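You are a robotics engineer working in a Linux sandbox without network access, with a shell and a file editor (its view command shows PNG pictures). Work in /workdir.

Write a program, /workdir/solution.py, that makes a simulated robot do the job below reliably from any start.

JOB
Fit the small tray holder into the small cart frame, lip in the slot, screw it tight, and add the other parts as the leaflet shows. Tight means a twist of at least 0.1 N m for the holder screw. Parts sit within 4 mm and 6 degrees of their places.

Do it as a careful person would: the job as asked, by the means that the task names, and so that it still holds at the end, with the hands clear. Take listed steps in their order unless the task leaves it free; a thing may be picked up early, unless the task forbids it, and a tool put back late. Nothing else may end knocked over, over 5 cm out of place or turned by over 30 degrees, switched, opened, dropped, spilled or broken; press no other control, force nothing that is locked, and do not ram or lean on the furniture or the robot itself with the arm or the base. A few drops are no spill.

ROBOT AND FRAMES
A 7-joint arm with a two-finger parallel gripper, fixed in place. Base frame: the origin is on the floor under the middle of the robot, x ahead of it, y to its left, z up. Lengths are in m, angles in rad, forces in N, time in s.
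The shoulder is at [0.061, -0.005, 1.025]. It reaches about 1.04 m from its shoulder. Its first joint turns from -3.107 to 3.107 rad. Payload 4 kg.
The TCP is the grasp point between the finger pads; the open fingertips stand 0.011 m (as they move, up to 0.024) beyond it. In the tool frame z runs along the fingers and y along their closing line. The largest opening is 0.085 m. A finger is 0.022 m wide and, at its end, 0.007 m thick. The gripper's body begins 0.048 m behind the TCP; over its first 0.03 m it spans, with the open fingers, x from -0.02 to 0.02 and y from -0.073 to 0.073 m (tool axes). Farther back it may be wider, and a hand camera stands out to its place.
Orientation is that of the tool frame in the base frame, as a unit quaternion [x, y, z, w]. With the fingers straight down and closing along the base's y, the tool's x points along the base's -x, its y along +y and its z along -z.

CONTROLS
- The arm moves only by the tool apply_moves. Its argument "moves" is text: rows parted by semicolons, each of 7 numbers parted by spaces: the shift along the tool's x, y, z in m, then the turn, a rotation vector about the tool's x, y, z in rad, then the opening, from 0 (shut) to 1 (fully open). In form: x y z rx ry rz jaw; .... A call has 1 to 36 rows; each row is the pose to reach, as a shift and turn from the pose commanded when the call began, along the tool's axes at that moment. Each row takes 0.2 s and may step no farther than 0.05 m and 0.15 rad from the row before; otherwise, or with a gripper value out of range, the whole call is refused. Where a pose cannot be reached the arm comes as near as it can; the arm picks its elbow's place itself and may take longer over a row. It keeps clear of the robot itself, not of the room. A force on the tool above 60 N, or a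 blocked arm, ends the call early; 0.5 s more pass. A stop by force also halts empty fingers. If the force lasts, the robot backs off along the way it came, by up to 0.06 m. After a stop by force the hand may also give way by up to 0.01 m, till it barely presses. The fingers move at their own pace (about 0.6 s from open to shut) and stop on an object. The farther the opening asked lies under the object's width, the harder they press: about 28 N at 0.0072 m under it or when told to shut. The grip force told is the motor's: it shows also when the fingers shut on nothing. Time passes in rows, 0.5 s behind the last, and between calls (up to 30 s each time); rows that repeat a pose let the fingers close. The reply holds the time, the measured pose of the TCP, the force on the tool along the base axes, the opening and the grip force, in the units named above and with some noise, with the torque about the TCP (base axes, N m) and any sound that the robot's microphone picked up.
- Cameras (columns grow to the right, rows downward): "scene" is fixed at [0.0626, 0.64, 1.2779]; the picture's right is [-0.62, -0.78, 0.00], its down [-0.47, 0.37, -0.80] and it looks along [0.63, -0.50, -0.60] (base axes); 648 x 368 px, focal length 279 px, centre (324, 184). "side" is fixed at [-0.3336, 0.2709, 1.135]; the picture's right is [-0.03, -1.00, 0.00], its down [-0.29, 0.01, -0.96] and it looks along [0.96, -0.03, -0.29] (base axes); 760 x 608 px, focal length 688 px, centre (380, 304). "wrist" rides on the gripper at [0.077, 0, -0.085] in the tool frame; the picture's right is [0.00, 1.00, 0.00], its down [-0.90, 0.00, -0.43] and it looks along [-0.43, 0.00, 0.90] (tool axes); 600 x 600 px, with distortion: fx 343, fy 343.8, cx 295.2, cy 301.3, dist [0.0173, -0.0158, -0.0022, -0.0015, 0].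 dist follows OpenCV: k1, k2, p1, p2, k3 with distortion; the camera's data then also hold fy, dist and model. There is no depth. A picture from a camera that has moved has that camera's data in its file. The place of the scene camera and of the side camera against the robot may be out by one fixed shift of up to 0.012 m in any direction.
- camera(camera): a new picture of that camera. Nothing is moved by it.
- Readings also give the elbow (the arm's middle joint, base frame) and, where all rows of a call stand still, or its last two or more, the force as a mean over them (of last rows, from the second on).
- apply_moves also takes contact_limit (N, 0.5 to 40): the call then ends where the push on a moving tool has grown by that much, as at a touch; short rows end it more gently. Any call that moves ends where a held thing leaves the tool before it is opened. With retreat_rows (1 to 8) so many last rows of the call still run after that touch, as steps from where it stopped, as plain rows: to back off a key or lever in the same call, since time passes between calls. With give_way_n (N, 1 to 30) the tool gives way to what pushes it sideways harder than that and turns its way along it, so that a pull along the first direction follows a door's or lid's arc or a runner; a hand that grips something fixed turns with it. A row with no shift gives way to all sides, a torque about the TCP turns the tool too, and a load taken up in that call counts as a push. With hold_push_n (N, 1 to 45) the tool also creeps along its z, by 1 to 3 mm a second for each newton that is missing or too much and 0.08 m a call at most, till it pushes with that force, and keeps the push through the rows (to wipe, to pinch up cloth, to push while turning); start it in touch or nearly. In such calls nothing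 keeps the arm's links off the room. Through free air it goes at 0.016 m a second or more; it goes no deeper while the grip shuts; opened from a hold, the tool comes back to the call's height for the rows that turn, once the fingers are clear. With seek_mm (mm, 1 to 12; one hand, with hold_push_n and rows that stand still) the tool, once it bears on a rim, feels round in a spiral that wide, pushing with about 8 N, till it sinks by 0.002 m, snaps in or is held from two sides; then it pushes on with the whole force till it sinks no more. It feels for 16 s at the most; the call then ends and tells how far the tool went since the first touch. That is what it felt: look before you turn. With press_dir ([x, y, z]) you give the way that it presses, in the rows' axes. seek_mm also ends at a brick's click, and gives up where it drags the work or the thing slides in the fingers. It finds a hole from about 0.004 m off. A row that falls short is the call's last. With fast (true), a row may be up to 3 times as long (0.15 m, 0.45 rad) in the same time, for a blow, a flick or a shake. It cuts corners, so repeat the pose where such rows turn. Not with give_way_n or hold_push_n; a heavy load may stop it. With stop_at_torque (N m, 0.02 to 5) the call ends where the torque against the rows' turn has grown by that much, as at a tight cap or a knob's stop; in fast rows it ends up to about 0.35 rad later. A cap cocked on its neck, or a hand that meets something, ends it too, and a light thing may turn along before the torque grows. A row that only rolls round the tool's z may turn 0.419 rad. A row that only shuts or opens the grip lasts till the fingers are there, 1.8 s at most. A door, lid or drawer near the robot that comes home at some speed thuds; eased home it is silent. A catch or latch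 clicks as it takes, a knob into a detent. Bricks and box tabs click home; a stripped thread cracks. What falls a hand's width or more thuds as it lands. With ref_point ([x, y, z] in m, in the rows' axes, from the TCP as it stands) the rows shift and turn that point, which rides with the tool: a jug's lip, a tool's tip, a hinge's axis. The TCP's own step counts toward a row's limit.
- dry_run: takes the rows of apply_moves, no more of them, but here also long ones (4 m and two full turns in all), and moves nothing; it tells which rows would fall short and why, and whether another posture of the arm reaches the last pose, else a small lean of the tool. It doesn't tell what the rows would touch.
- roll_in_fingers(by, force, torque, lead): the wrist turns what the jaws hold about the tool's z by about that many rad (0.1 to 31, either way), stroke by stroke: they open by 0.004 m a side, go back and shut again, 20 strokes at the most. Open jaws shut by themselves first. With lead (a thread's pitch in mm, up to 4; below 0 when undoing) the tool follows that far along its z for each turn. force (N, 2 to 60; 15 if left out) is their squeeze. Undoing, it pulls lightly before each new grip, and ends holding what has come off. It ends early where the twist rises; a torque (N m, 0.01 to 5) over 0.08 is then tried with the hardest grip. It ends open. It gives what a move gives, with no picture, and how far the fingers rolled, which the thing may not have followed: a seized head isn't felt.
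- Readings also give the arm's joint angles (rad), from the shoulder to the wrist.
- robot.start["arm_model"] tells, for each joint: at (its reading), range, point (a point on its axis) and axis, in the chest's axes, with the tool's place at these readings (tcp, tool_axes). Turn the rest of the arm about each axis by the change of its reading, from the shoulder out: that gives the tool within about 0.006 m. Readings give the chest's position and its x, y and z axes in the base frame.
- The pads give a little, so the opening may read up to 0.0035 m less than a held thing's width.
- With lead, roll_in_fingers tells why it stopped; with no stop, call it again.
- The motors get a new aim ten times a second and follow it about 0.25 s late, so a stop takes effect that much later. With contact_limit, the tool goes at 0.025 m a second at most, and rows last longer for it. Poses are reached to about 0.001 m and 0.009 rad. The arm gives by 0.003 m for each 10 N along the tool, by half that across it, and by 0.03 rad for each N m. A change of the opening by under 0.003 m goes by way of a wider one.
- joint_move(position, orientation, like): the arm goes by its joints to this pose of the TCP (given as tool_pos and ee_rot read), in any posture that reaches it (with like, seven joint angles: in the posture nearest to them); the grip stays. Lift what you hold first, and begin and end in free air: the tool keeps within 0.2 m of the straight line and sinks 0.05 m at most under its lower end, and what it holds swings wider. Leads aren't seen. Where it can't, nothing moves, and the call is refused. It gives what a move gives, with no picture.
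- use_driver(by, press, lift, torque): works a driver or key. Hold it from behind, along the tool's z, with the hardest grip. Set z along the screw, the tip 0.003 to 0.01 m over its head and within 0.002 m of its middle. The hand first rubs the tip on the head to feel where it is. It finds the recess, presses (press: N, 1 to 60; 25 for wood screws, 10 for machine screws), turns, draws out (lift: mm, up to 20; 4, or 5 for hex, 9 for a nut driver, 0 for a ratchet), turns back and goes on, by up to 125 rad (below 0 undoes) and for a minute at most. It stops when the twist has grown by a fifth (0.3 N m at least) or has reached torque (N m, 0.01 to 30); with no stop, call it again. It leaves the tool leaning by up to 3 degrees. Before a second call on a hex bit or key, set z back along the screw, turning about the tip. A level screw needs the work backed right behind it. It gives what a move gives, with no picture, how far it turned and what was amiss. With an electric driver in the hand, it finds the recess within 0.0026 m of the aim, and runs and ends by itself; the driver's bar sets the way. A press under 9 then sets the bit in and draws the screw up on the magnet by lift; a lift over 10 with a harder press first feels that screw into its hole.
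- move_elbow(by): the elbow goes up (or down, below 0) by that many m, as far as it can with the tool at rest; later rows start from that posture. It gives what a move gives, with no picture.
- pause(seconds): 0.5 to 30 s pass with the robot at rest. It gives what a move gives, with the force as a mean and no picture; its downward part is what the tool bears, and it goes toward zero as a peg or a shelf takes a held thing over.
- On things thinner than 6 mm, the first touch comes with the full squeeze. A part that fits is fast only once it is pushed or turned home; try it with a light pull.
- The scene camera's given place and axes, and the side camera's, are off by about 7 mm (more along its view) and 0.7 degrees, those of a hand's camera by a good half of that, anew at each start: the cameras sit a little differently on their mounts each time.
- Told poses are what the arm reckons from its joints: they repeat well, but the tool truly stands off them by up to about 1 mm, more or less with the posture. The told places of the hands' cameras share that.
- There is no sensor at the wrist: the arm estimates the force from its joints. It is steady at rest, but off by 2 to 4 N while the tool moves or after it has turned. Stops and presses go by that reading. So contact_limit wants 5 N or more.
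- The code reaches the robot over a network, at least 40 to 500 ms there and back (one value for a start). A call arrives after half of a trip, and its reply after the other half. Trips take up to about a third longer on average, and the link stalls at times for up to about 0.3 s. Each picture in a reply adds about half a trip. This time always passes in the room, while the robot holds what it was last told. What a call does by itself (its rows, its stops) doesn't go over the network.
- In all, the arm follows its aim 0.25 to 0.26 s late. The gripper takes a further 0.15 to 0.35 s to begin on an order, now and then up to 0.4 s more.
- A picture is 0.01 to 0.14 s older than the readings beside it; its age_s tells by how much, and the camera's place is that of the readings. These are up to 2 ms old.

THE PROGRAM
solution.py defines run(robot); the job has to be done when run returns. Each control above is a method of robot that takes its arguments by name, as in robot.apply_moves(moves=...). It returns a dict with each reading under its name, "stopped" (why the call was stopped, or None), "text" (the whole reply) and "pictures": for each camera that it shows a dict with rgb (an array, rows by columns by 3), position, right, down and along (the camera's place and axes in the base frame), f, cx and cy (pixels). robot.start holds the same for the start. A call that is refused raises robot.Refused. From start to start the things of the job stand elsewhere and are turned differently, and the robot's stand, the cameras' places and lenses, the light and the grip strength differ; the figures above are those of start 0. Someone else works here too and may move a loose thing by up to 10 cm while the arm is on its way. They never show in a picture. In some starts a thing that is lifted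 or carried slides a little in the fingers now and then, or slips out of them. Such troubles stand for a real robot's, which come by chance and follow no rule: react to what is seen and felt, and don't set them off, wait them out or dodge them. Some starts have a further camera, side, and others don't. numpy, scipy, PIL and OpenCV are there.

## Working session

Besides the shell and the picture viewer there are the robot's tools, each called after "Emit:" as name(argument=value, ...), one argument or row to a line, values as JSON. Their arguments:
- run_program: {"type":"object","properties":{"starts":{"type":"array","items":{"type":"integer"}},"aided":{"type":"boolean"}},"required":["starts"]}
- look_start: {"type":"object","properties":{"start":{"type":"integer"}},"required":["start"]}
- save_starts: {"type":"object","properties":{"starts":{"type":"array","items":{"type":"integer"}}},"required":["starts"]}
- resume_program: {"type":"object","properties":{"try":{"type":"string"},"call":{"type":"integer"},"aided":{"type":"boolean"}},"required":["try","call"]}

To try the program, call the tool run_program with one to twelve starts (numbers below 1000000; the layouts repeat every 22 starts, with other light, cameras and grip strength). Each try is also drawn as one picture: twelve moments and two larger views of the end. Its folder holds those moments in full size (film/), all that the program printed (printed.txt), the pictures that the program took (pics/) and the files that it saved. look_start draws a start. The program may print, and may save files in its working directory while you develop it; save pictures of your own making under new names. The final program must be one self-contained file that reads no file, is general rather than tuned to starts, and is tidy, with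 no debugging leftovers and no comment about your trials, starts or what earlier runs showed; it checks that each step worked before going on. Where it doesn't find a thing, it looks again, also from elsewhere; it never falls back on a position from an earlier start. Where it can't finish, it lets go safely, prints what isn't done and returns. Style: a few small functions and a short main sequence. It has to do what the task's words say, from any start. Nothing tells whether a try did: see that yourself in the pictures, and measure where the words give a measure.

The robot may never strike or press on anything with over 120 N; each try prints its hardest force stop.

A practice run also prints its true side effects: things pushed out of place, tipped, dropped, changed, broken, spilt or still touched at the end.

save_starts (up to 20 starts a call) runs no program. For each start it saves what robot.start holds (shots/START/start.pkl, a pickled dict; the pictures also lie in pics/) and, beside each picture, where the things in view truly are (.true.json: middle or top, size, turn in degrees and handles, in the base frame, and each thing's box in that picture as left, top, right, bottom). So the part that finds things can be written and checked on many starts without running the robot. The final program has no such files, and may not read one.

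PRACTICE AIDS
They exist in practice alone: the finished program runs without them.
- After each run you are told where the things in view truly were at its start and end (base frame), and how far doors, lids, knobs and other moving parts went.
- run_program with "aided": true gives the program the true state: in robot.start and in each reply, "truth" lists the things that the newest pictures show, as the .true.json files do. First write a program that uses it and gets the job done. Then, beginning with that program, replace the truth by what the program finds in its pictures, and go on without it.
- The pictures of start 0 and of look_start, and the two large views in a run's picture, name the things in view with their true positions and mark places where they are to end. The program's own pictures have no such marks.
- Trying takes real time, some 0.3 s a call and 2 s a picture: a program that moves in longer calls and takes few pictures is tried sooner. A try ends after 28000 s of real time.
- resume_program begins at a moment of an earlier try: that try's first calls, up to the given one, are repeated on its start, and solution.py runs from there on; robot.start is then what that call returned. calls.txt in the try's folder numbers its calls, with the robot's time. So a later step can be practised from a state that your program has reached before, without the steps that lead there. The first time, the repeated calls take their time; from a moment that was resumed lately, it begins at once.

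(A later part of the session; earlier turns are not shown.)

View /tmp/m.png

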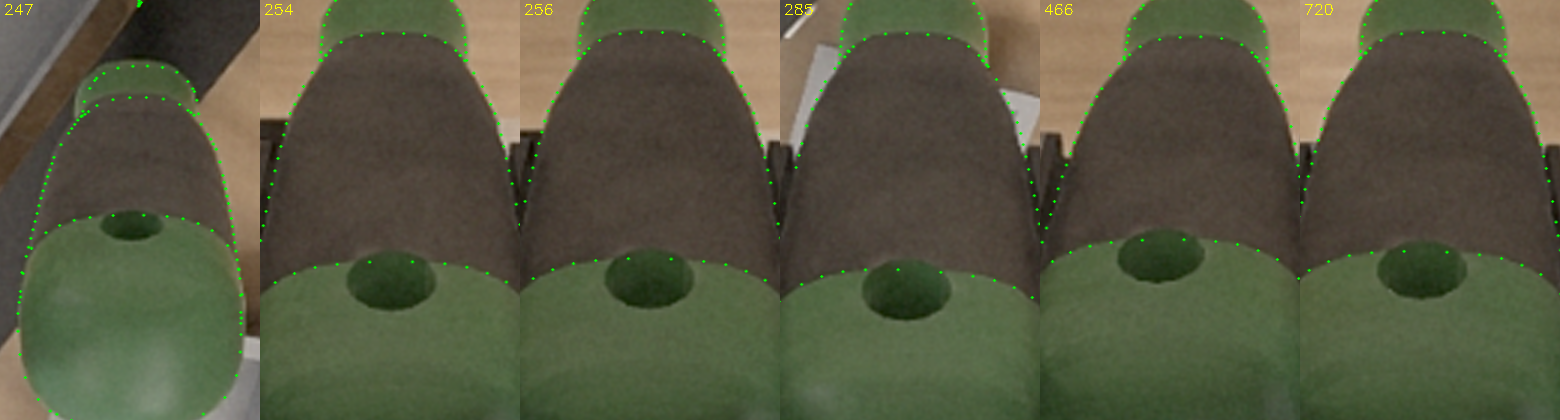

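```bash
cd /workdir; wc -l dev/p*.py solution.py; cat dev/build.py
```

```text
   173 dev/p1_geom.py
    39 dev/p2_shapes.py
   354 dev/p3_view.py
   189 dev/p4_arm.py
   232 dev/p5_things.py
   159 dev/p6_plan.py
   434 dev/p7_job.py
    26 dev/p8_main.py
  1704 solution.py
  3310 total
import sys,glob
a=dict(x.split('=') for x in sys.argv[1:])
s=''.join(open(f).read() for f in sorted(glob.glob('/workdir/dev/p[0-9]_*.py')))
if not a.get('final'):
    s+='\nMAXF=%s'%a.get('maxf',4)+'\nSTATE=%r\nSKIP=%r\n'%(open(a['state'],'rb').read() if 'state' in a else None,a['skip'].split(',') if 'skip' in a else [])+open('/workdir/dev/dbg.py').read()
    if 'drop' in a: s+='\nDROP=%r;FAST=%s\n'%(a['drop'].split(','),a.get('fast',1))+open('/workdir/dev/drop.py').read()
    if 'extra' in a: s+=open(a['extra']).read()
open('/workdir/solution.py','w').write(s); compile(s,'s','exec')
```

```bash
cd /workdir; cat dev/p7_job.py dev/p8_main.py
```

```text
# ---------------------------------------------------------------- looking round the bench

FRAME_LABEL = np.array([[(x, y, 83.7) for x in range(26, 62, 2)] for y in range(99, 109, 2)]) * MM
MOUNT_PLAY = (4, 4, 4, 0.5, 0.5, 0.5)
SURVEY = (-240, -50), (-470, -50), (-470, 200), (-240, 200), (0, 210), (260, 200), (490, 150), (490, -50), (260, -50), (0, -150)


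class Bench:
    """Knows where the things are."""

    def __init__(self, robot):
        self.robot, self.arm, self.things = robot, Arm(robot), catalogue()
        (self.frame, self.block, self.leaflet, self.holder, self.tray, self.cup, self.foil,
         self.driver, self.strainer, self.clip, *self.screws) = self.things
        self.held = self.grip = self.planned = self.origin = self.share = None
        self.loose, self.given_way = list(SCREW_HOLES), []

    def others(self, thing=None):
        known = [(t.shape, t.pose) for t in self.things if t.pose is not None and t is not thing]
        return known + [(SURROUNDS, self.frame.pose)]

    def bodies(self):
        """What rides with the tool."""
        return hand(np.eye(4), self.arm.width) + ([(self.held.shape, inv(self.grip.tool))] if self.held else [])

    def route(self, goal):
        """The stops on the way to a pose: by high places near the robot if something is in between."""
        arm = self.arm
        bodies = self.bodies() + hand(np.eye(4), arm.opening)[:self.held is None]

        def snags(stops):
            path = [T for start, stop in zip([None] + stops, stops) for T in arm.path(stop, 60, start)]
            hits = collides(bodies, [arm.aim] + path, self.others(self.held), 7)
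            return sum(not reachable(T) for T in path) + hits * (3 if stops[1:] else 1000)

        routes = [[goal]] + [[high_place(arm.aim, lean), high_place(goal, lean), goal] for lean in (1, 0.5, 0)]
        return next((stops for stops in routes if not snags(stops)), None) or min(routes, key=snags)

    def follow(self, stops):
        """Go from stop to stop; False if a joint comes to its end on the way."""
        for stop in stops:
            stopped = self.arm.move(stop, 40)
            need(not stopped, stopped)
            if self.arm.short and not close(self.arm.at, stop, 20, 10):
                return False
        return True

    def travel(self, goal, exactly=True):
        """Go to a pose through free air. If the arm winds itself up, set its posture right and go again."""
        arm = self.arm
        if not self.follow(self.route(goal)) or (exactly and not self.held and abs(arm.joints[2]) > 1.6):
            arm.move(high_place(arm.aim))
            with suppress(self.robot.Refused):
                arm.swing(high_place(arm.aim))
            self.follow(self.route(goal))
        if abs(arm.joints[2]) > 0.6:
            arm.read(self.robot.move_elbow(by=0.3))
        if exactly and not close(arm.at, goal, 1.5, 1.2):
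            arm.go(goal)

    def look_at(self, point, distance, roll=0, lean=0):
        """A list with one view of a point, or with none if the hand cannot get there."""
        T = viewpoint(point, distance, roll, lean)
        if T is None or collides(self.bodies(), [T, T], self.others(), 15):
            return []
        self.travel(T, exactly=False)
        return [self.arm.look()]

    def find_frame(self):
        """Find the frame, and tell its rear by the label there."""
        arm, frame, views = self.arm, self.frame, []

        def view_from_afar(point, distance):
            arm.swing(viewpoint(point, distance, lean=8))
            self.robot.pause(seconds=0.5)
            return arm.look()

        for azimuth in (30, -30, 0, 60, -60):
            views.append(view_from_afar(apply(deg(z=azimuth), (0.55, 0, BENCH_Z)), 500))
            T = max(matches(frame, frame.rests, views, (pose((0.45, 0, BENCH_Z)), 0.45, 0.8), []), key=lambda m: m.score).pose
            if len(views) > 1 and viewpoint(T[:3, 3], 400) is not None:
                view = view_from_afar(T[:3, 3], 400)
                fits = [fit(FRAME, U, [view], play=(15, 15, 5, 0, 0, 5), reach=16) for U in turns(T, 90)]
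                T, share = max(fits, key=lambda f: f[1] + 2 * sample(view.tones, view.project(apply(f[0], FRAME_LABEL)))[..., 0].std())
                if share > 0.5:
                    frame.pose = pose((BENCH_Z - T[2, 3]) * UP) @ T
                    return view
        raise Fault("the frame is not to be seen")

    def take_stock(self):
        """Measure the frame from all sides, which also tells how the camera sits, and find everything else."""
        frame, views = self.frame, [self.find_frame()]
        for distance, roll, lean in ((330, 55, -10), (330, -125, 0), (330, 125, 0), (300, 0, 32)):
            views += self.look_at(apply(frame.pose, UP * 0.05), distance, roll, lean)
            frame.pose, _ = fit(FRAME, frame.pose, views, reach=16, mount_play=MOUNT_PLAY)
        for x, y in SURVEY:
            views += self.look_at((frame.pose @ mm(x, y))[:3, 3], 380)
        frame.pose, share = fit(FRAME, frame.pose, views, mount_play=MOUNT_PLAY)
        need(share > 0.5, "the frame could not be measured")
        block = frame.pose @ mm(-275, 100)
        self.block.pose, _ = fit(BLOCK, block, nearest_views(views, BLOCK, block, []), reach=16)
        for thing in self.things[2:]:
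            area = (frame.pose @ mm(0, 300), 0.36, 0.2) if thing is self.leaflet else (frame.pose @ mm(0, 80), 0.59, 0.32)
            match = best_match(thing, matches(thing, thing.rests, views, area, self.others()), views, self.others())
            thing.pose = match and match.pose
        for thing in self.things[3:]:
            if thing.pose is None:
                self.seek(thing)

    def seek(self, thing):
        """Look for a thing anew: where it was last, then all over the bench."""
        points, last = [(self.frame.pose @ mm(x, y))[:3, 3] for x, y in ((0, 0), *SURVEY)], None
        if thing.pose is not None:
            last = np.r_[thing.middle()[:2], BENCH_Z + 0.04]
            points = [last] + sorted(points, key=lambda point: norm(point - last)) + [last]
        self.arm.opening = 85
        for point in points:
            views = [view for roll, lean in ((-100, -12), (0, 22), (100, -12)) for view in self.look_at(point, 300, roll, lean)]
            if match := views and search(thing, point, point is last, views, self.others(thing)[:-1]):
                thing.pose = thing.spun(match.pose)
                thing.seated = any(thing.near(seat, 12 + 4 * thing.wobble, 40) for seat in thing.seats)
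                return
        raise Fault(f"the {thing.name} is not to be seen")

    def confirm(self, thing):
        """Look at a thing: False if it is not where it is thought to be; else its pose is refined."""
        view, others = self.arm.look(), self.others(thing)
        if thing.blurs(thing.pose) or len(view.outline(thing.shape, thing.pose, others)) < 20:
            return True
        T, share = thing.refit([view], others)
        if share > 0.52:
            thing.pose = T
        return share > 0.52


# ---------------------------------------------------------------- handling

TRIES = 10
ROUGHLY = 10, 5  # mm and degrees


class Worker(Bench):
    def pick(self, thing, grip, slant=UP):
        arm = self.arm
        arm.opening = grip.free
        thing.tried += (thing.pose @ grip.tool,)
        self.travel(cruise(thing.pose @ grip.tool @ STAND_OFF, hand(np.eye(4), grip.free), slant, thing.top(thing.pose)))
        arm.ease(thing.pose @ grip.tool @ STAND_OFF)
        need(self.confirm(thing), f"the {thing.name} is not where it was")
        arm.go(thing.pose @ grip.tool @ STAND_OFF)
        need(arm.feel(thing.pose @ grip.tool, 3) < 2.5, f"something is in the way to the {thing.name}")
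        if grip.margin < 0:  # beside a wall: feel how far over the thing the pads can go
            arm.move(arm.aim @ mm(4 * np.sign(apply(inv(arm.aim), thing.middle())[0])), 0.2, contact_limit=6)
        if arm.jaw(grip.squeeze) < min(0.5 * grip.width, 4):
            arm.jaw(grip.free)
            raise Fault(f"the fingers missed the {thing.name}")
        tool = grip.tool @ pose((inv(thing.pose @ grip.tool) @ arm.at)[:3, 3] * [1, 0, 1])
        self.held, self.planned, self.grip = thing, grip, grip._replace(tool=tool)
        self.origin = thing.pose, self.frame if thing.seated else None
        thing.home = thing.pose if thing.home is None else thing.home

    def check_hold(self):
        """See that the held thing is still there, and how it sits in the fingers; returns the view."""
        arm, thing, tool, view = self.arm, self.held, self.grip.tool, self.arm.look()
        if thing is self.clip and 15 < arm.width < self.grip.width - 2:
            tool = squared(thing.shape, tool, arm.width)
        pads = arm.at @ mm(z=fingertip(arm.width) - 5)
        thing.pose, self.share = thing.in_hand(arm.at @ inv(tool), pads, view, self.others(thing))
        self.grip = self.grip._replace(tool=inv(thing.pose) @ arm.at)
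        if arm.width < min(0.5 * self.grip.width, 4) or (self.grip.squeeze and self.share < 0.45):
            self.held = None
            raise Fault(f"the {thing.name} left the fingers")
        return view

    def lift(self, slant=UP):
        out = self.held.pose[:3, 2] if self.held.seated else slant
        self.arm.ease(pose(out * self.held.rise * MM) @ self.held.pose @ self.planned.tool, 15)
        self.held.seated = False
        self.arm.go(cruise(self.arm.aim, self.bodies(), slant), 15, ROUGHLY)

    def line_up(self, goal, base, height):
        """Hold the thing so many mm over its goal and look at both; returns the corrected goal."""
        self.arm.ease(mm(z=height) @ goal @ self.grip.tool)
        view = self.check_hold()
        if base:
            T, share = fit(base.shape, base.pose, [view], self.others(base), (1, 1, 0, 0, 0, 0.1), pose(goal[:3, 3]), 12)
            if share > 0.52:
                goal, base.pose = T @ inv(base.pose) @ goal, T
        return goal

    def approach(self, goals, seated):
        """Take the held thing over the goal that best suits its hold; returns that goal and the slant to leave by."""
        thing = self.held
        for _ in range(3):
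            ways = [(access(thing, T, self.planned, self.others(thing), seated), T) for T in goals]
            way, goal = min(ways, key=lambda pair: pair[0].cost + 10 * thing.top(pair[1]) / MM)
            need(way.cost < np.inf, f"the {thing.name} cannot be put there as it is held")
            thing.seats += (goal,) * seated
            self.travel(cruise(mm(z=thing.rise) @ goal @ self.grip.tool, self.bodies(), way.slant))
            self.check_hold()
            if close(self.grip.tool, self.planned.tool, 6, 6):
                break
            if not seated:
                slipped = goal @ self.planned.tool @ inv(self.grip.tool)
                goals = [*goals, pose(max(0, BENCH_Z - thing.bottom(slipped)) * UP) @ slipped]
            self.planned = self.grip
        return goal, way.slant

    def place(self, goals, base=None):
        """Lower the held thing onto the bench, or into its seat in `base`, and let go."""
        arm, thing = self.arm, self.held
        goal, slant = self.approach(goals, base is not None)
        for along_pads in (0, 0, 4, -4):
            goal = self.line_up(goal, base, thing.rise)
            tool, arm.heard = mm(*np.cross(arm.aim[:3, 1], UP) * along_pads + thing.hover * UP) @ goal @ self.grip.tool, ""
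            arm.go(mm(z=thing.rise - 5) @ tool, 5)
            gap = arm.feel(tool, 2)
            if gap > thing.drop + 1.5 and not thing.pan:
                gap = arm.peck(tool) if thing is self.driver else arm.seek_hole(tool)
            if gap < thing.drop + 1.5 and ((thing, base) != (self.clip, self.frame) or arm.snap_in(tool)):
                return self.release(goal, base is not None, slant)
        raise Fault(f"the {thing.name} does not go down into its place")

    def drag(self, goal, slant):
        """Slide the held thing over the bench, and let go."""
        for T in track(self.arm.aim, mm(z=1) @ goal @ self.grip.tool)[4::4]:
            self.arm.ease(T, 15)
        self.release(goal, False, slant)

    def release(self, goal, seated, slant=UP):
        """Let go, draw back, and see that the thing stays at the goal."""
        arm, thing = self.arm, self.held
        arm.heard = ""
        arm.jaw(self.grip.free)
        thing.pose, thing.seated, self.held = goal, seated, None
        thing.seats += (goal,) * seated
        arm.go(arm.aim @ STAND_OFF, 8)
        seen = self.confirm(thing)
        arm.go(cruise(arm.aim, self.bodies(), slant, thing.top(goal)), 20, ROUGHLY)
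        if not (seen and thing.sits(goal)) or "pop" in arm.heard:
            raise Astray(f"the {thing.name} does not sit as it should")

    def bring(self, thing, goals, base=None, holds=None):
        """Take a thing to one of the goals; False if there is no way to do so."""
        for _ in range(3):
            moves = plan(thing, holds or thing.grips, goals, self.others(thing), base is not None)
            if not moves:
                return False
            move = moves[0]
            self.pick(thing, move.grip, move.slant_out)
            if not move.slide:
                self.lift(move.slant_out)
            if len(moves) == 1:
                self.place(goals, base)
                return True
            with suppress(Astray):
                if move.slide:
                    self.drag(move.goal, move.slant_in)
                else:
                    self.place([move.goal])
            self.seek(thing)
        return False

    def clear_spots(self, thing, T):
        """Free spots for a thing near a pose, outside the frame."""
        return list(islice((U for U in free_spots(thing.shape, T, self.others(thing), 18) if not self.in_frame(U)), 60))

    def set_aside(self, thing):
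        """Take a thing to where it is easier to get at: upright into its hole in the block, or else into the open.

        What lies face down is tilted until it tips over by itself.
        """
        if thing.small and self.bring(thing, turns(self.block.pose @ thing.parking, 1), self.block):
            return
        ways = [(thing.laid(), thing.grips)]
        if thing.small:
            ways += [(mm(z=2) @ thing.laid(), thing.rough_grips(self.frame.pose, *kind)) for kind in (FROM_ALL_SIDES, ALONG_A_WALL)]
        if thing.pose[2, 2] < -0.3 and thing is not self.driver:
            ways[0] = mm(z=3) @ thing.laid(lying(thing.shape, 120 if thing.pose[2, 2] < -0.9 else 25)), thing.grips
        with suppress(Astray):
            if not any(self.bring(thing, self.clear_spots(thing, T), holds=holds) for T, holds in ways if holds):
                self.edge_out(thing)
        self.seek(thing)

    def edge_out(self, thing):
        """Slide a thing half way toward a free spot, so that it can be held in other ways."""
        others = self.others(thing)
        for spot in islice(free_spots(thing.shape, thing.laid(), others), 30):
            if not thing.near(spot, 10, 180) and (move := slide(thing, track(thing.pose, spot)[8], others)):
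                self.pick(thing, move.grip, move.slant_out)
                return self.drag(move.goal, move.slant_in)
        raise Blocked(f"the hand cannot get at the {thing.name}")

    def make_room(self, thing):
        """Set aside the loose part that lies nearest to a thing, if there is one that has not given way before."""
        for gap, other in product((15, 40, 80), self.things):
            if (other.grips and not other.seated and other not in (thing, *self.given_way)
                    and touching((other.shape, other.pose), [(thing.shape, thing.pose)], gap)):
                self.given_way.append(other)
                self.seek(other)
                with suppress(Blocked):
                    return self.attempt(self.set_aside, other)

    def in_frame(self, T):
        return abs(apply(inv(self.frame.pose), T[:3, 3])[:2]).max() < 126 * MM

    def put(self, thing, base, seat, holds=None):
        """Put a thing into its seat in another, unless it sits there."""
        for _ in range(5):
            goals = turns(base.pose @ seat, thing.symmetry)
            if (thing.seated and thing.sits(goals[0]) and thing is not self.clip) or self.bring(thing, goals, base, holds):
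                return
            self.set_aside(thing)
        raise Fault(f"the {thing.name} cannot be brought in")

    def havens(self, thing):
        """Goals and bases where a held thing is safe: where it came from or in the block, else on the open bench."""
        T, base = self.origin
        yield (turns(self.block.pose @ thing.parking, 1), self.block) if thing.small and upright(T) else ([T], base)
        yield self.clear_spots(thing, thing.home)[:10], None

    def let_go(self):
        """Set down what is held, where it is safe, and draw the hand back."""
        arm, thing = self.arm, self.held
        for goals, base in self.havens(thing) if thing else []:
            with suppress(Fault, self.robot.Refused):
                self.check_hold()
                arm.feel(cruise(arm.aim, self.bodies()), 5, 10)
                self.place(goals, base)
            if not self.held:
                break
        with suppress(Fault, self.robot.Refused):
            if self.held:
                arm.feel(pose((BENCH_Z - lowest(self.bodies(), arm.aim)) * UP) @ arm.aim, 3, 6)
        if thing:
            thing.pose, self.held = arm.at @ inv(self.grip.tool) if self.held else thing.pose, None
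            arm.jaw(self.grip.free)
        if lowest(self.bodies(), arm.aim) < CRUISE_Z - 2 * MM:
            back = arm.aim @ STAND_OFF
            for goal in (back, cruise(back, self.bodies(), back[:3, 2] / back[2, 2])):
                with suppress(Fault):
                    arm.feel(goal, 5, 15)

    def withdraw(self):
        """Let go of everything and take the hand well clear of the work."""
        with suppress(Fault, self.robot.Refused):
            self.let_go()
            self.travel(high_place(self.arm.aim))

    def attempt(self, step, thing, *details):
        """Do a step with a thing; after a mishap, find the thing again and start over."""
        for tries in range(1, TRIES + 1):
            try:
                return step(thing, *details)
            except (Fault, self.robot.Refused) as trouble:
                self.let_go()
                if tries == TRIES:
                    raise
                if isinstance(trouble, Blocked):
                    self.make_room(thing)
            self.seek(thing)

    # ------------------------------------------------------------ the steps of the job

    def clear_frame(self):
        """Take out the parts that lie in the frame, where the holder would shut them in."""
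        def ease_of_grip(thing):
            return min(access(thing, thing.pose, grip, self.others(thing), False).cost for grip in thing.grips)

        while inside := [thing for thing in self.things if thing.grips and self.in_frame(thing.pose)]:
            self.attempt(self.set_aside, min(inside, key=ease_of_grip) if inside[1:] else inside[0])

    def start_screw(self, screw, hole):
        """Put a screw into its hole and run it down with the fingers."""
        arm = self.arm
        if not (screw.seated and self.in_frame(screw.pose)):
            self.put(screw, self.frame, hole)
        self.pick(screw, min(FROM_ABOVE, key=lambda grip: strain(screw.pose @ grip.tool)))
        start, depth, down = arm.aim, 0, False
        for _ in range(10):
            reply = self.robot.roll_in_fingers(by=10, force=15, torque=0.04, lead=PITCH)
            stopped, rolled = arm.read(reply), reply["fingers rolled"]
            depth = min(depth + PITCH * rolled / (2 * np.pi), THREAD)
            if down := "twist" in stopped and (depth > THREAD - 0.5 or rolled < 1):
                break
            arm.jaw(self.grip.free)
            arm.feel(mm(z=min(0, 2.7 - depth)) @ start, 2)
        self.release(self.frame.pose @ hole @ mm(z=-THREAD), True)
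        need(down, f"the {screw.name} does not run down")

    def tighten(self, hole):
        """Turn the screw in a hole with the held screwdriver until the twist is reached."""
        arm = self.arm
        head = min(turns(self.frame.pose @ hole @ mm(z=22 - THREAD), 1), key=lambda T: strain(T @ self.grip.tool))
        self.travel(cruise(head @ self.grip.tool, self.bodies()))
        for _ in range(4):
            self.check_hold()
            head = self.line_up(head, self.frame, 11)
            need(self.share > 0.55 and close(self.grip.tool, self.planned.tool, 18, 30) and self.grip.tool[2, 2] < -np.cos(4 * DEG),
                 "the screwdriver sits askew in the fingers")
            ready = mm(z=7) @ head @ pose(turn=turn_of(self.planned.tool)) @ pose(-inv(self.grip.tool)[:3, 3])
            arm.go(ready, 5)
            stopped = arm.read(self.robot.use_driver(by=20, press=10, lift=4, torque=0.4))
            arm.ease(mm(z=(ready - arm.aim)[2, 3] / MM + 2) @ arm.aim, 20)
            if "twist" in stopped:
                return
        raise Fault("a screw does not get tight")

    def drive_screws(self, driver):
        """Stand the screwdriver in the clip's hole, so that it can be taken from behind, and tighten the screws."""
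        if self.loose:
            if not driver.seated:
                self.put(driver, self.frame, DRIVER_STAND, [grip for grip in driver.grips if not grip.cost])
            stand = max(turns(self.frame.pose @ DRIVER_STAND, 1), key=lambda T: T[:3, 0] @ driver.pose[:3, 0])
            self.pick(driver, min(FROM_BEHIND, key=lambda grip: strain(driver.pose @ grip.tool)))
            self.lift()
            while self.loose:
                self.tighten(self.loose[-1])
                self.loose.pop()
            self.place([stand], self.frame)

    def put_back(self, driver):
        """Lay the screwdriver where it was found. While it stands, it may be taken by any of its four sides."""
        middle = pose(driver.shape.middle)
        for tries in range(6):
            if close(driver.pose @ middle, driver.home @ middle, 20, 15) or self.bring(driver, [driver.home]):
                return
            if driver.seated and tries < 4:
                driver.pose = driver.pose @ deg(z=90)
            else:
                self.set_aside(driver)
        raise Fault("the screwdriver cannot be put back")


def steps(w):
    return [
        ("find the parts", w.take_stock),
        ("clear the frame", w.clear_frame),
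        ("fit the holder", lambda: w.attempt(w.put, w.holder, w.frame, mm(z=47))),
        ("put in the first screw", lambda: w.attempt(w.start_screw, w.screws[0], SCREW_HOLES[0])),
        ("put in the second screw", lambda: w.attempt(w.start_screw, w.screws[1], SCREW_HOLES[1])),
        ("tighten the screws", lambda: w.attempt(w.drive_screws, w.driver)),
        ("put the screwdriver back", lambda: w.attempt(w.put_back, w.driver)),
        ("hang in the cup", lambda: w.attempt(w.put, w.cup, w.holder, mm(z=-26.8))),
        ("lay in the foil insert", lambda: w.attempt(w.put, w.foil, w.holder, mm(z=-25.3))),
        ("lay on the drip tray", lambda: w.attempt(w.put, w.tray, w.holder, mm(z=18.9))),
        ("put in the strainer", lambda: w.attempt(w.put, w.strainer, w.tray, mm(z=-5))),
        ("push in the hose clip", lambda: w.attempt(w.put, w.clip, w.frame, CLIP_HOLE, PRESSING))]


def run(robot):
    worker = Worker(robot)
    todo = steps(worker)
    try:
        while todo:
            todo[0][1]()
            del todo[0]
    except (Fault, robot.Refused) as trouble:
        print(f"Stopped: {trouble}. Not done: {', '.join(name for name, _ in todo)}.")
    worker.withdraw()
```

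```bash
cd /workdir; cat dev/p1_geom.py dev/p2_shapes.py dev/p4_arm.py
```

```text
"""Assemble the grease catcher: holder, two screws, cup, foil, tray, strainer, clip."""
from collections import namedtuple
from contextlib import suppress
from dataclasses import dataclass
from functools import lru_cache
from itertools import islice, permutations, product

import cv2
import numpy as np
from scipy import ndimage
from scipy.spatial import ConvexHull
from scipy.spatial.transform import Rotation

MM = 0.001
DEG = np.pi / 180
BENCH_Z = 0.74
UP = np.array([0.0, 0.0, 1.0])
SHOULDER = np.array([0.061, -0.005, 1.025])
UPPER_ARM, FOREARM, HAND_LENGTH = 0.4208, 0.3143, 0.3095


# ---------------------------------------------------------------- poses (4 x 4)

def pose(shift=(0, 0, 0), turn=(0, 0, 0)):
    T = np.eye(4)
    T[:3, :3] = Rotation.from_rotvec(np.array(turn, float)).as_matrix()
    T[:3, 3] = shift
    return T


def mm(x=0.0, y=0.0, z=0.0):
    return pose(np.array([x, y, z]) * MM)


def deg(x=0.0, y=0.0, z=0.0):
    return pose(turn=np.array([x, y, z]) * DEG)


def inv(T):
    return np.linalg.inv(T)


def apply(T, points):
    return np.asarray(points) @ T[:3, :3].T + T[:3, 3]


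def turn_of(T):
    return Rotation.from_matrix(T[:3, :3]).as_rotvec()


def norm(v):
    return np.linalg.norm(v, axis=-1)


def unit(v):
    return v / np.maximum(norm(v), 1e-12)[..., None]


def wrap(angle):
    return (angle + np.pi) % (2 * np.pi) - np.pi


def upright(T):
    return T[2, 2] > 0.95


def close(A, B, shift, turn):
    """Whether two poses agree within so many mm and degrees."""
    return norm((A - B)[:3, 3]) < shift * MM and norm(turn_of(inv(A) @ B)) < turn * DEG


# ---------------------------------------------------------------- shapes (drawn in mm)

def oblong(x0, x1, y0, y1, z):
    return [(x0, y0, z), (x1, y0, z), (x1, y1, z), (x0, y1, z)]


def box(x0, x1, y0, y1, z0, z1):
    return oblong(x0, x1, y0, y1, z0) + oblong(x0, x1, y0, y1, z1)


def rim(x, y, z):
    return oblong(-x, x, -y, y, z)


def ring(r, z, x=0.0, y=0.0):
    return [(x + r * np.cos(a), y + r * np.sin(a), z) for a in np.arange(24) * 15 * DEG]


def handle(*sections):
    """Rounded squares, each given by its half width and height."""
    return [(0.92 * r * x / k, 0.99 * r * y / k, z) for r, z in sections for x, y, _ in ring(1, 0)
            for k in [np.linalg.norm((x, y), 2.9)]]


def mirrored(*solids, axis=0):
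    return list(solids) + [np.array(s) * (1 - 2 * np.eye(3)[axis]) for s in solids]


def pan(x0, y0, x1, y1, z):
    """A floor and four walls that slope outward."""
    return ([box(-x0, x0, -y0, y0, 0, 1)] + mirrored(oblong(x0 - 1, x0, -y0, y0, 0) + oblong(x1 - 1, x1, -y1, y1, z))
            + mirrored(oblong(-x0, x0, y0 - 1, y0, 0) + oblong(-x1, x1, y1 - 1, y1, z), axis=1))


def flange(x0, y0, x1, y1, z0, z1):
    return mirrored(box(x0, x1, -y1, y1, z0, z1)) + mirrored(box(-x0, x0, y0, y1, z0, z1), axis=1)


def hull_edges(hull):
    """The edges of a convex hull, each with the normals of its two faces."""
    normals = hull.equations[:, :3]
    for i, neighbours in enumerate(hull.neighbors):
        for k, j in enumerate(neighbours):
            if i < j and normals[i] @ normals[j] < 0.9999:
                a, b = hull.points[np.delete(hull.simplices[i], k)]
                yield a, b, normals[i], normals[j]


class Shape:
    """Convex solids. Pictures show the outline of `solids`, and `marks`, but not of `faint` solids."""

    def __init__(self, solids=(), marks=(), faint=(), step=4.0):
        hulls = [ConvexHull(np.array(s, float) * MM) for s in list(solids) + list(faint)]
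        self.planes = [np.unique(h.equations.round(7), axis=0) for h in hulls]
        self.bounds = [(h.min_bound[:, None], h.max_bound[:, None]) for h in hulls]
        rows = []
        for i, hull in enumerate(hulls):
            found = np.vstack([self.sample(*edge, step) for edge in hull_edges(hull)])
            points, _, a, b = np.hsplit(found, 4)
            seam = np.minimum(self.distance(points + (4 * a - b) * 5e-5), self.distance(points + (4 * b - a) * 5e-5))
            found[(seam < 0) | (i >= len(solids)), 6:] = 0
            rows.append(found)
        self.solids = [np.vstack([hull.points, found[:, :3]]) for hull, found in zip(hulls, rows)]
        for mark in marks:
            mark = np.array(mark, float) * MM
            rows += [self.sample(a, b, UP, -UP, step) for a, b in zip(mark, np.roll(mark, -1, 0))]
        self.points, self.tangents, self.face_a, self.face_b = np.hsplit(np.vstack(rows), 4)
        self.middle = (self.points.min(0) + self.points.max(0)) / 2
        self.radius = norm(self.points - self.middle).max()

    @staticmethod
    def sample(a, b, face_a, face_b, step):
        n = max(1, round(norm(b - a) / (step * MM)))
        points = a + (b - a) * (np.arange(n)[:, None] + 0.5) / n
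        return np.hstack([points, np.tile(np.r_[unit(b - a), face_a, face_b], (n, 1))])

    def distance(self, points):
        """How far each point is outside the shape, at the least."""
        return np.min([(p[:, :3] @ points.T + p[:, 3:]).max(0) for p in self.planes], axis=0)

    def cuts(self, starts, ends, margin):
        """Which of the lines from starts to ends come within a margin of the shape."""
        cut = np.zeros(len(starts), bool)
        low, high = np.minimum(starts.T, ends.T, order="C") - margin, np.maximum(starts.T, ends.T, order="C") + margin
        for p, (least, most) in zip(self.planes, self.bounds):
            near = np.flatnonzero(((low < most) & (high > least)).all(0))
            if len(near):
                slope = p[:, :3] @ (ends[near] - starts[near]).T + 1e-12
                meets = (margin - p[:, :3] @ starts[near].T - p[:, 3:]) / slope
                cut[near] |= np.where(slope < 0, meets, 0).max(0, initial=0) < np.where(slope > 0, meets, 1).min(0, initial=1)
        return cut

    def hides(self, points, eye):
        return self.cuts(points, points + 0.9 * (eye - points), -0.1 * MM)

    def outline(self, eye):
        """Indices of the points that show as an edge from the eye."""
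        sight = eye - self.points
        index = np.flatnonzero((sight * self.face_a).sum(1) * (sight * self.face_b).sum(1) < 0)
        return index[~self.hides(self.points[index], eye)]


FRAME = Shape(
    [box(-120, 120, -115, -86, 81.7, 83.7), box(-120, 120, -115, -113, 57, 83.7),
     box(-120, 120, 92.5, 115, 81.7, 83.7), box(-120, 120, 113, 115, 10.5, 83.7)]
    + mirrored(box(94.8, 120, -84.3, 84.3, 82, 84), box(118, 120, -100, 100, 10.5, 84),
               *mirrored(box(120, 122, 94, 117, 0, 110), box(99, 122, 115, 117, 0, 110), axis=1)),
    marks=[ring(3, 83.4, -58, -99), ring(3, 83.4, 58, -99), ring(4.1, 84, 106, 0), oblong(-21, 21, 101.2, 105.8, 83.4),
           [(26, 103.5, 83.7), (35.7, 109, 83.7), (35.7, 98, 83.7)]],
    faint=mirrored(*mirrored(box(122, 144, 94, 114, 0, 5), axis=1)))
HOLDER = Shape(
    [box(-85, 85, 78.3, 104.2, 37.7, 39.4), box(-85, 85, 78.3, 80, 37.7, 52.6)]
    + mirrored(box(-65.5, 65.5, 40.2, 48, 0, 1.5), axis=1)
    + mirrored(box(83.5, 85, -74, 80, 37.7, 57.3), box(65.5, 85, -80.7, 80, 37.7, 39.4),
               box(46.3, 85, -111.2, -80.7, 37.7, 39.4), box(68.4, 83, -79.5, -78, 37.7, 46),
               box(64, 65.5, -48, 48, 0, 39.4), box(50.5, 65.5, -48, 48, 0, 1.5)),
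    marks=[ring(4, 39.2, -58, -99.2), ring(4, 39.2, 58, -99.2), oblong(-72.5, -32, 86.4, 98.5, 39.4)],
    faint=[box(-19, 19, 102.7, 104.2, 26, 38)])
CUP = Shape(flange(46.8, 36.8, 55, 45, 28.3, 30), faint=pan(40.7, 31.5, 48, 38, 28.3))
FOIL = Shape(marks=[rim(48.5, 38.5, 33), rim(42.7, 32.7, 33)],
             faint=flange(42.7, 32.7, 48.5, 38.5, 32, 33) + pan(38.3, 28.3, 43.7, 33.7, 32))
TRAY = Shape([box(-23.2, 23.2, -73.2, -62.8, 22, 45.3)],
             marks=[rim(81, 76, 31), rim(60.7, 57.6, 21.9), rim(38, 36, 2.2), ring(10.3, 2.2)],
             faint=pan(39, 37, 61.7, 58.6, 21) + flange(60.7, 57.6, 81, 76, 20.5, 21.9) + flange(80, 75, 81, 76, 21, 31))
SCREW = Shape([ring(5, 16) + ring(5, 20) + ring(4.6, 21.9), ring(2.3, 0) + ring(2.85, 0.8) + ring(2.85, 16)],
              marks=[ring(4.6, 22)], step=1.5)
STRAINER = Shape([ring(20, 7) + ring(20, 9), ring(6.6, 9) + ring(6.6, 27) + ring(5.8, 28)],
                 faint=[ring(8, 0) + ring(8, 7)], step=2)
CLIP = Shape([box(-8.7, 8.7, -13.7, 13.7, 8.6, 17), ring(3.3, 0) + ring(3.3, 8.6)]
             + mirrored(box(-8.7, 8.7, 8, 13.7, 17, 34.5), box(-8.7, 8.7, 5, 13.7, 29.3, 34.5), axis=1), step=2)
BLOCK = Shape(marks=[rim(100.3, 26.3, 14), ring(9.8, 14, 68), ring(4.2, 14, 18), ring(3, 14, -28), ring(3, 14, -72)],
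              faint=[box(-100, 100, -26, 26, 0, 14), *(ring(4, 14, x, y) + ring(4, 17.1, x, y) for x, y in ((93, 19), (-93, -19)))])
DRIVER = Shape([ring(0.5, 0) + ring(2.5, 3) + ring(2.5, 103), handle((8, 103), (12, 105.5), (12.6, 110), (12.2, 127)),
                handle((12.2, 127), (14.2, 135), (15.8, 147), (16.3, 165), (16.3, 188), (15.7, 197), (12.6, 201.5), (6, 204.3))],
               marks=[ring(2.7, 15), handle((12.4, 127)), handle((16.5, 187.8))], step=3)
LEAFLET = Shape(marks=[[(-210, 0, 1), (210, 0, 1), (210, 134, 265), (-210, 134, 265)]],
                faint=[oblong(-210, 210, 0, 200, 0) + oblong(-210, 210, 135, 140, 265)], step=10)
SURROUNDS = Shape(faint=mirrored(box(596, 900, -500, 450, -2, 0))
                  + [box(-600, 600, -500, -242, -2, 0), box(-900, 900, 455, 700, 0, 900), box(332, 850, 302, 455, 0, 150)], step=30)




# ---------------------------------------------------------------- the arm

class Fault(Exception):
    """A step did not work out."""


class Astray(Fault):
    """A thing did not stay as it was put."""


class Blocked(Fault):
    """The hand cannot get at a thing."""


def need(condition, trouble):
    if not condition:
        raise Fault(trouble)


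def fingertip(width):
    """How far the fingertips stand beyond the TCP (mm) at an opening (mm)."""
    return np.sqrt(57.15 ** 2 - (width / 2 - 5.4) ** 2) - 32.45


@lru_cache(None)
def fingers(width):
    h, t = width / 2, fingertip(width)
    return Shape(faint=mirrored(
        box(-11, 11, h, h + 7.5, t - 20, t), box(-11, 11, h, h + 14, t - 38, t - 22) + oblong(-7, 7, h, h + 12, t - 6),
        oblong(-14, 14, h, h + 18, t - 36) + oblong(-20, 20, h, h + 21, t - 44) + oblong(-14, 14, h, h + 32, t - 46)
        + oblong(-20, 20, 6, 24, -95) + box(-14, 14, 6, 68, -95, -62 - h / 3), axis=1)
        + [box(-20, 20, -40, 40, -95, -55), ring(39, -75) + ring(39, -100)], step=5)


WRIST = Shape(faint=[ring(40, -88) + ring(52, -97) + ring(52, -330), box(-66, -36, -22, 22, -128, -82),
                     box(40, 104, -24, 24, -130, -76), box(40, 96, -48, 48, -160, -112)], step=10)


def hand(T, width):
    return [(fingers(round(width)), T), (WRIST, T)]


def facing(heading):
    """Fingers straight down, with the camera toward a heading (degrees)."""
    return deg(z=heading) @ deg(x=180)


def polar(T):
    """A tool pose as azimuth, radius, height, roll against the azimuth, and lean about two axes."""
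    x, y, _ = T[:3, 3] - SHOULDER
    quat = Rotation.from_matrix((T @ facing(0))[:3, :3]).as_quat()
    azimuth, heading = np.arctan2(y, x), 2 * np.arctan2(quat[2], quat[3])
    return np.r_[azimuth, np.hypot(x, y), T[2, 3], wrap(heading - azimuth), turn_of(facing(heading / DEG).T @ T)[:2]]


def from_polar(azimuth, radius, height, roll, *lean):
    return (pose(SHOULDER * [1, 1, 0], azimuth * UP) @ pose((radius, 0, height))
            @ facing(roll / DEG) @ pose(turn=(*lean, 0)))


def reachable(T, barely=False):
    """Whether the arm, elbow up, takes a tool pose well inside its joints' ranges, or barely inside them."""
    wrist = T[:3, 3] - HAND_LENGTH * T[:3, 2] - SHOULDER
    span, (most_span, most_roll) = norm(wrist), (0.734, 3.035) if barely else (0.728, 3.0)
    if not 0.258 < span < most_span or abs(polar(T)[3]) > 3.0:
        return False
    pitch = np.arccos(wrist[2] / span) + np.arccos((span ** 2 + FOREARM ** 2 - UPPER_ARM ** 2) / (2 * span * FOREARM))
    R = (pose(turn=np.arctan2(wrist[1], wrist[0]) * UP) @ pose(turn=(0, pitch, 0))).T @ T
    return abs(np.arctan2(R[1, 2], R[0, 2])) < 1.9 and R[2, 2] > np.cos(1.97) and abs(np.arctan2(R[2, 1], R[2, 0])) < most_roll


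def viewpoint(point, distance, roll=0, lean=0):
    """A tool pose that shows a point from a distance (mm), leaning as near to `lean` as the arm reaches."""
    x, y, _ = point - SHOULDER
    for more in sorted(range(-25, 61, 5), key=abs):
        T = (pose(point, np.arctan2(y, x) * UP) @ deg(y=-lean - more) @ facing(roll)
             @ mm(0.12 * distance - 77, 0, 85 - distance))
        if reachable(T):
            return T


class Arm:
    """Moves, grips and looks. `at` is the measured pose of the tool and `aim` the commanded one."""

    def __init__(self, robot):
        self.robot, self.mount, self.opening, self.aim, self.heard = robot, np.eye(4), 85, None, ""
        self.read(robot.start)

    def read(self, reply):
        self.at = pose(reply["tool_pos"], Rotation.from_quat(reply["ee_rot"]).as_rotvec())
        self.width, self.joints = reply["grip_width"] / MM, reply["joint angles"]
        self.short = any(key.startswith("out of reach") for key in reply)
        self.heard += str(reply.get("heard") or "")
        aim = self.at if self.aim is None else self.aim
        self.aim = (pose(np.clip((aim - self.at)[:3, 3], -0.6 * MM, 0.6 * MM)) @ self.at
                    @ pose(turn=np.clip(turn_of(inv(self.at) @ aim), -0.006, 0.006)))
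        return reply.get("stopped") or ""

    def rows(self, poses, **options):
        steps = [inv(self.aim) @ T for T in poses]
        moves = "; ".join(" ".join(f"{v:.6f}" for v in (*T[:3, 3], *turn_of(T), self.opening / 85)) for T in steps)
        reply = self.robot.apply_moves(moves=moves, **options)
        self.aim = poses[-1]
        return self.read(reply)

    def path(self, goal, step, start=None):
        """Poses that lead to the goal round the robot's column, without overwinding the wrist."""
        a, b = polar(self.aim if start is None else start), polar(goal)
        if start is None:
            a[3] = b[3] + wrap(a[3] - b[3]) if abs(wrap(a[3] - b[3])) < 0.15 else self.joints[6] + wrap(a[3] - self.joints[6])
        change = b - a
        shift = norm(change[:3] * [max(a[1], b[1]), 1, 1])
        turn = np.hypot(change[0] + change[3], norm(change[4:]))
        count = int(max(shift / (step * MM), turn / 0.11)) + 1
        return [from_polar(*(a + change * k / count)) for k in range(1, count + 1)]

    def move(self, goal, step=35, **options):
        """Go toward a pose in steps of so many mm; returns why the arm was stopped, if it was."""
        while True:
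            poses = self.path(goal, step) + [goal]
            stopped = self.rows(poses[:26], **options)
            if stopped or self.short or len(poses) <= 26:
                return stopped

    def go(self, goal, step=35, within=(1.5, 1.2)):
        """Go to a pose that has to be reached within so many mm and degrees."""
        for _ in range(3):
            stopped = self.move(goal, step)
            need(not stopped, stopped)
            if close(self.at, goal, *within):
                return
        raise Fault("a pose is out of reach")

    def feel(self, goal, step, limit=8):
        """Go toward a pose until something is touched; returns how many mm are left."""
        left = np.inf
        while True:
            need("left the tool" not in self.move(goal, step, contact_limit=limit), "the held thing fell")
            before, left = left, norm((self.at - goal)[:3, 3]) / MM
            if left < 1.5 or left > before - 2:
                return left

    def ease(self, goal, limit=10):
        """Go gently to a pose that has to be reached."""
        need(self.feel(goal, 5, limit) < 3, "the hand met something on its way")

    def seek_hole(self, goal):
        """Feel for a hole under the held thing and push it in; returns how many mm it stays over the goal."""
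        self.rows([self.aim] * 3, hold_push_n=8, seek_mm=3, press_dir=(-UP @ self.aim[:3, :3]).tolist())
        gap = (self.at - goal)[2, 3] / MM
        self.rows([mm(z=3) @ self.aim])
        return gap

    def peck(self, goal):
        """Probe round the spot where the held thing has met a rim, until it goes in; returns how many mm it stays over the goal."""
        clear = mm(z=2) @ self.aim
        for k in range(1, 13):
            shift = mm(*0.8 * np.sqrt(k) * deg(z=137.5 * k)[:2, 0])
            self.rows([pose((clear - self.aim)[2, 3] * UP) @ self.aim] * 2 + [shift @ clear])
            if (gap := self.feel(shift @ goal, 2)) < 10:
                break
        return gap

    def snap_in(self, goal):
        """Press the held thing home, with the arm as a spring; returns whether it has snapped."""
        self.rows([mm(z=-depth) @ goal for depth in (1, 4, 6, 8, 10, 10, 10, 6, 3)])
        return self.heard.endswith("snap")

    def swing(self, goal):
        """Go to a pose in free air by the joints, so that the elbow stands straight up."""
        azimuth, _, _, roll, *_ = polar(goal).tolist()
        reply = self.robot.joint_move(position=goal[:3, 3].tolist(), like=[azimuth, 0.4, 0, 1.4, 0, 1.3, roll],
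                                      orientation=Rotation.from_matrix(goal[:3, :3]).as_quat().tolist())
        self.aim = goal
        return self.read(reply)

    def jaw(self, opening):
        self.opening = opening
        if self.rows([self.aim]):
            self.rows([self.aim] * 4)
        return self.width

    def look(self):
        picture = self.robot.camera(camera="wrist")["pictures"]["wrist"]
        return View(picture, self.mount, hand(self.at, self.width)[:1])
```

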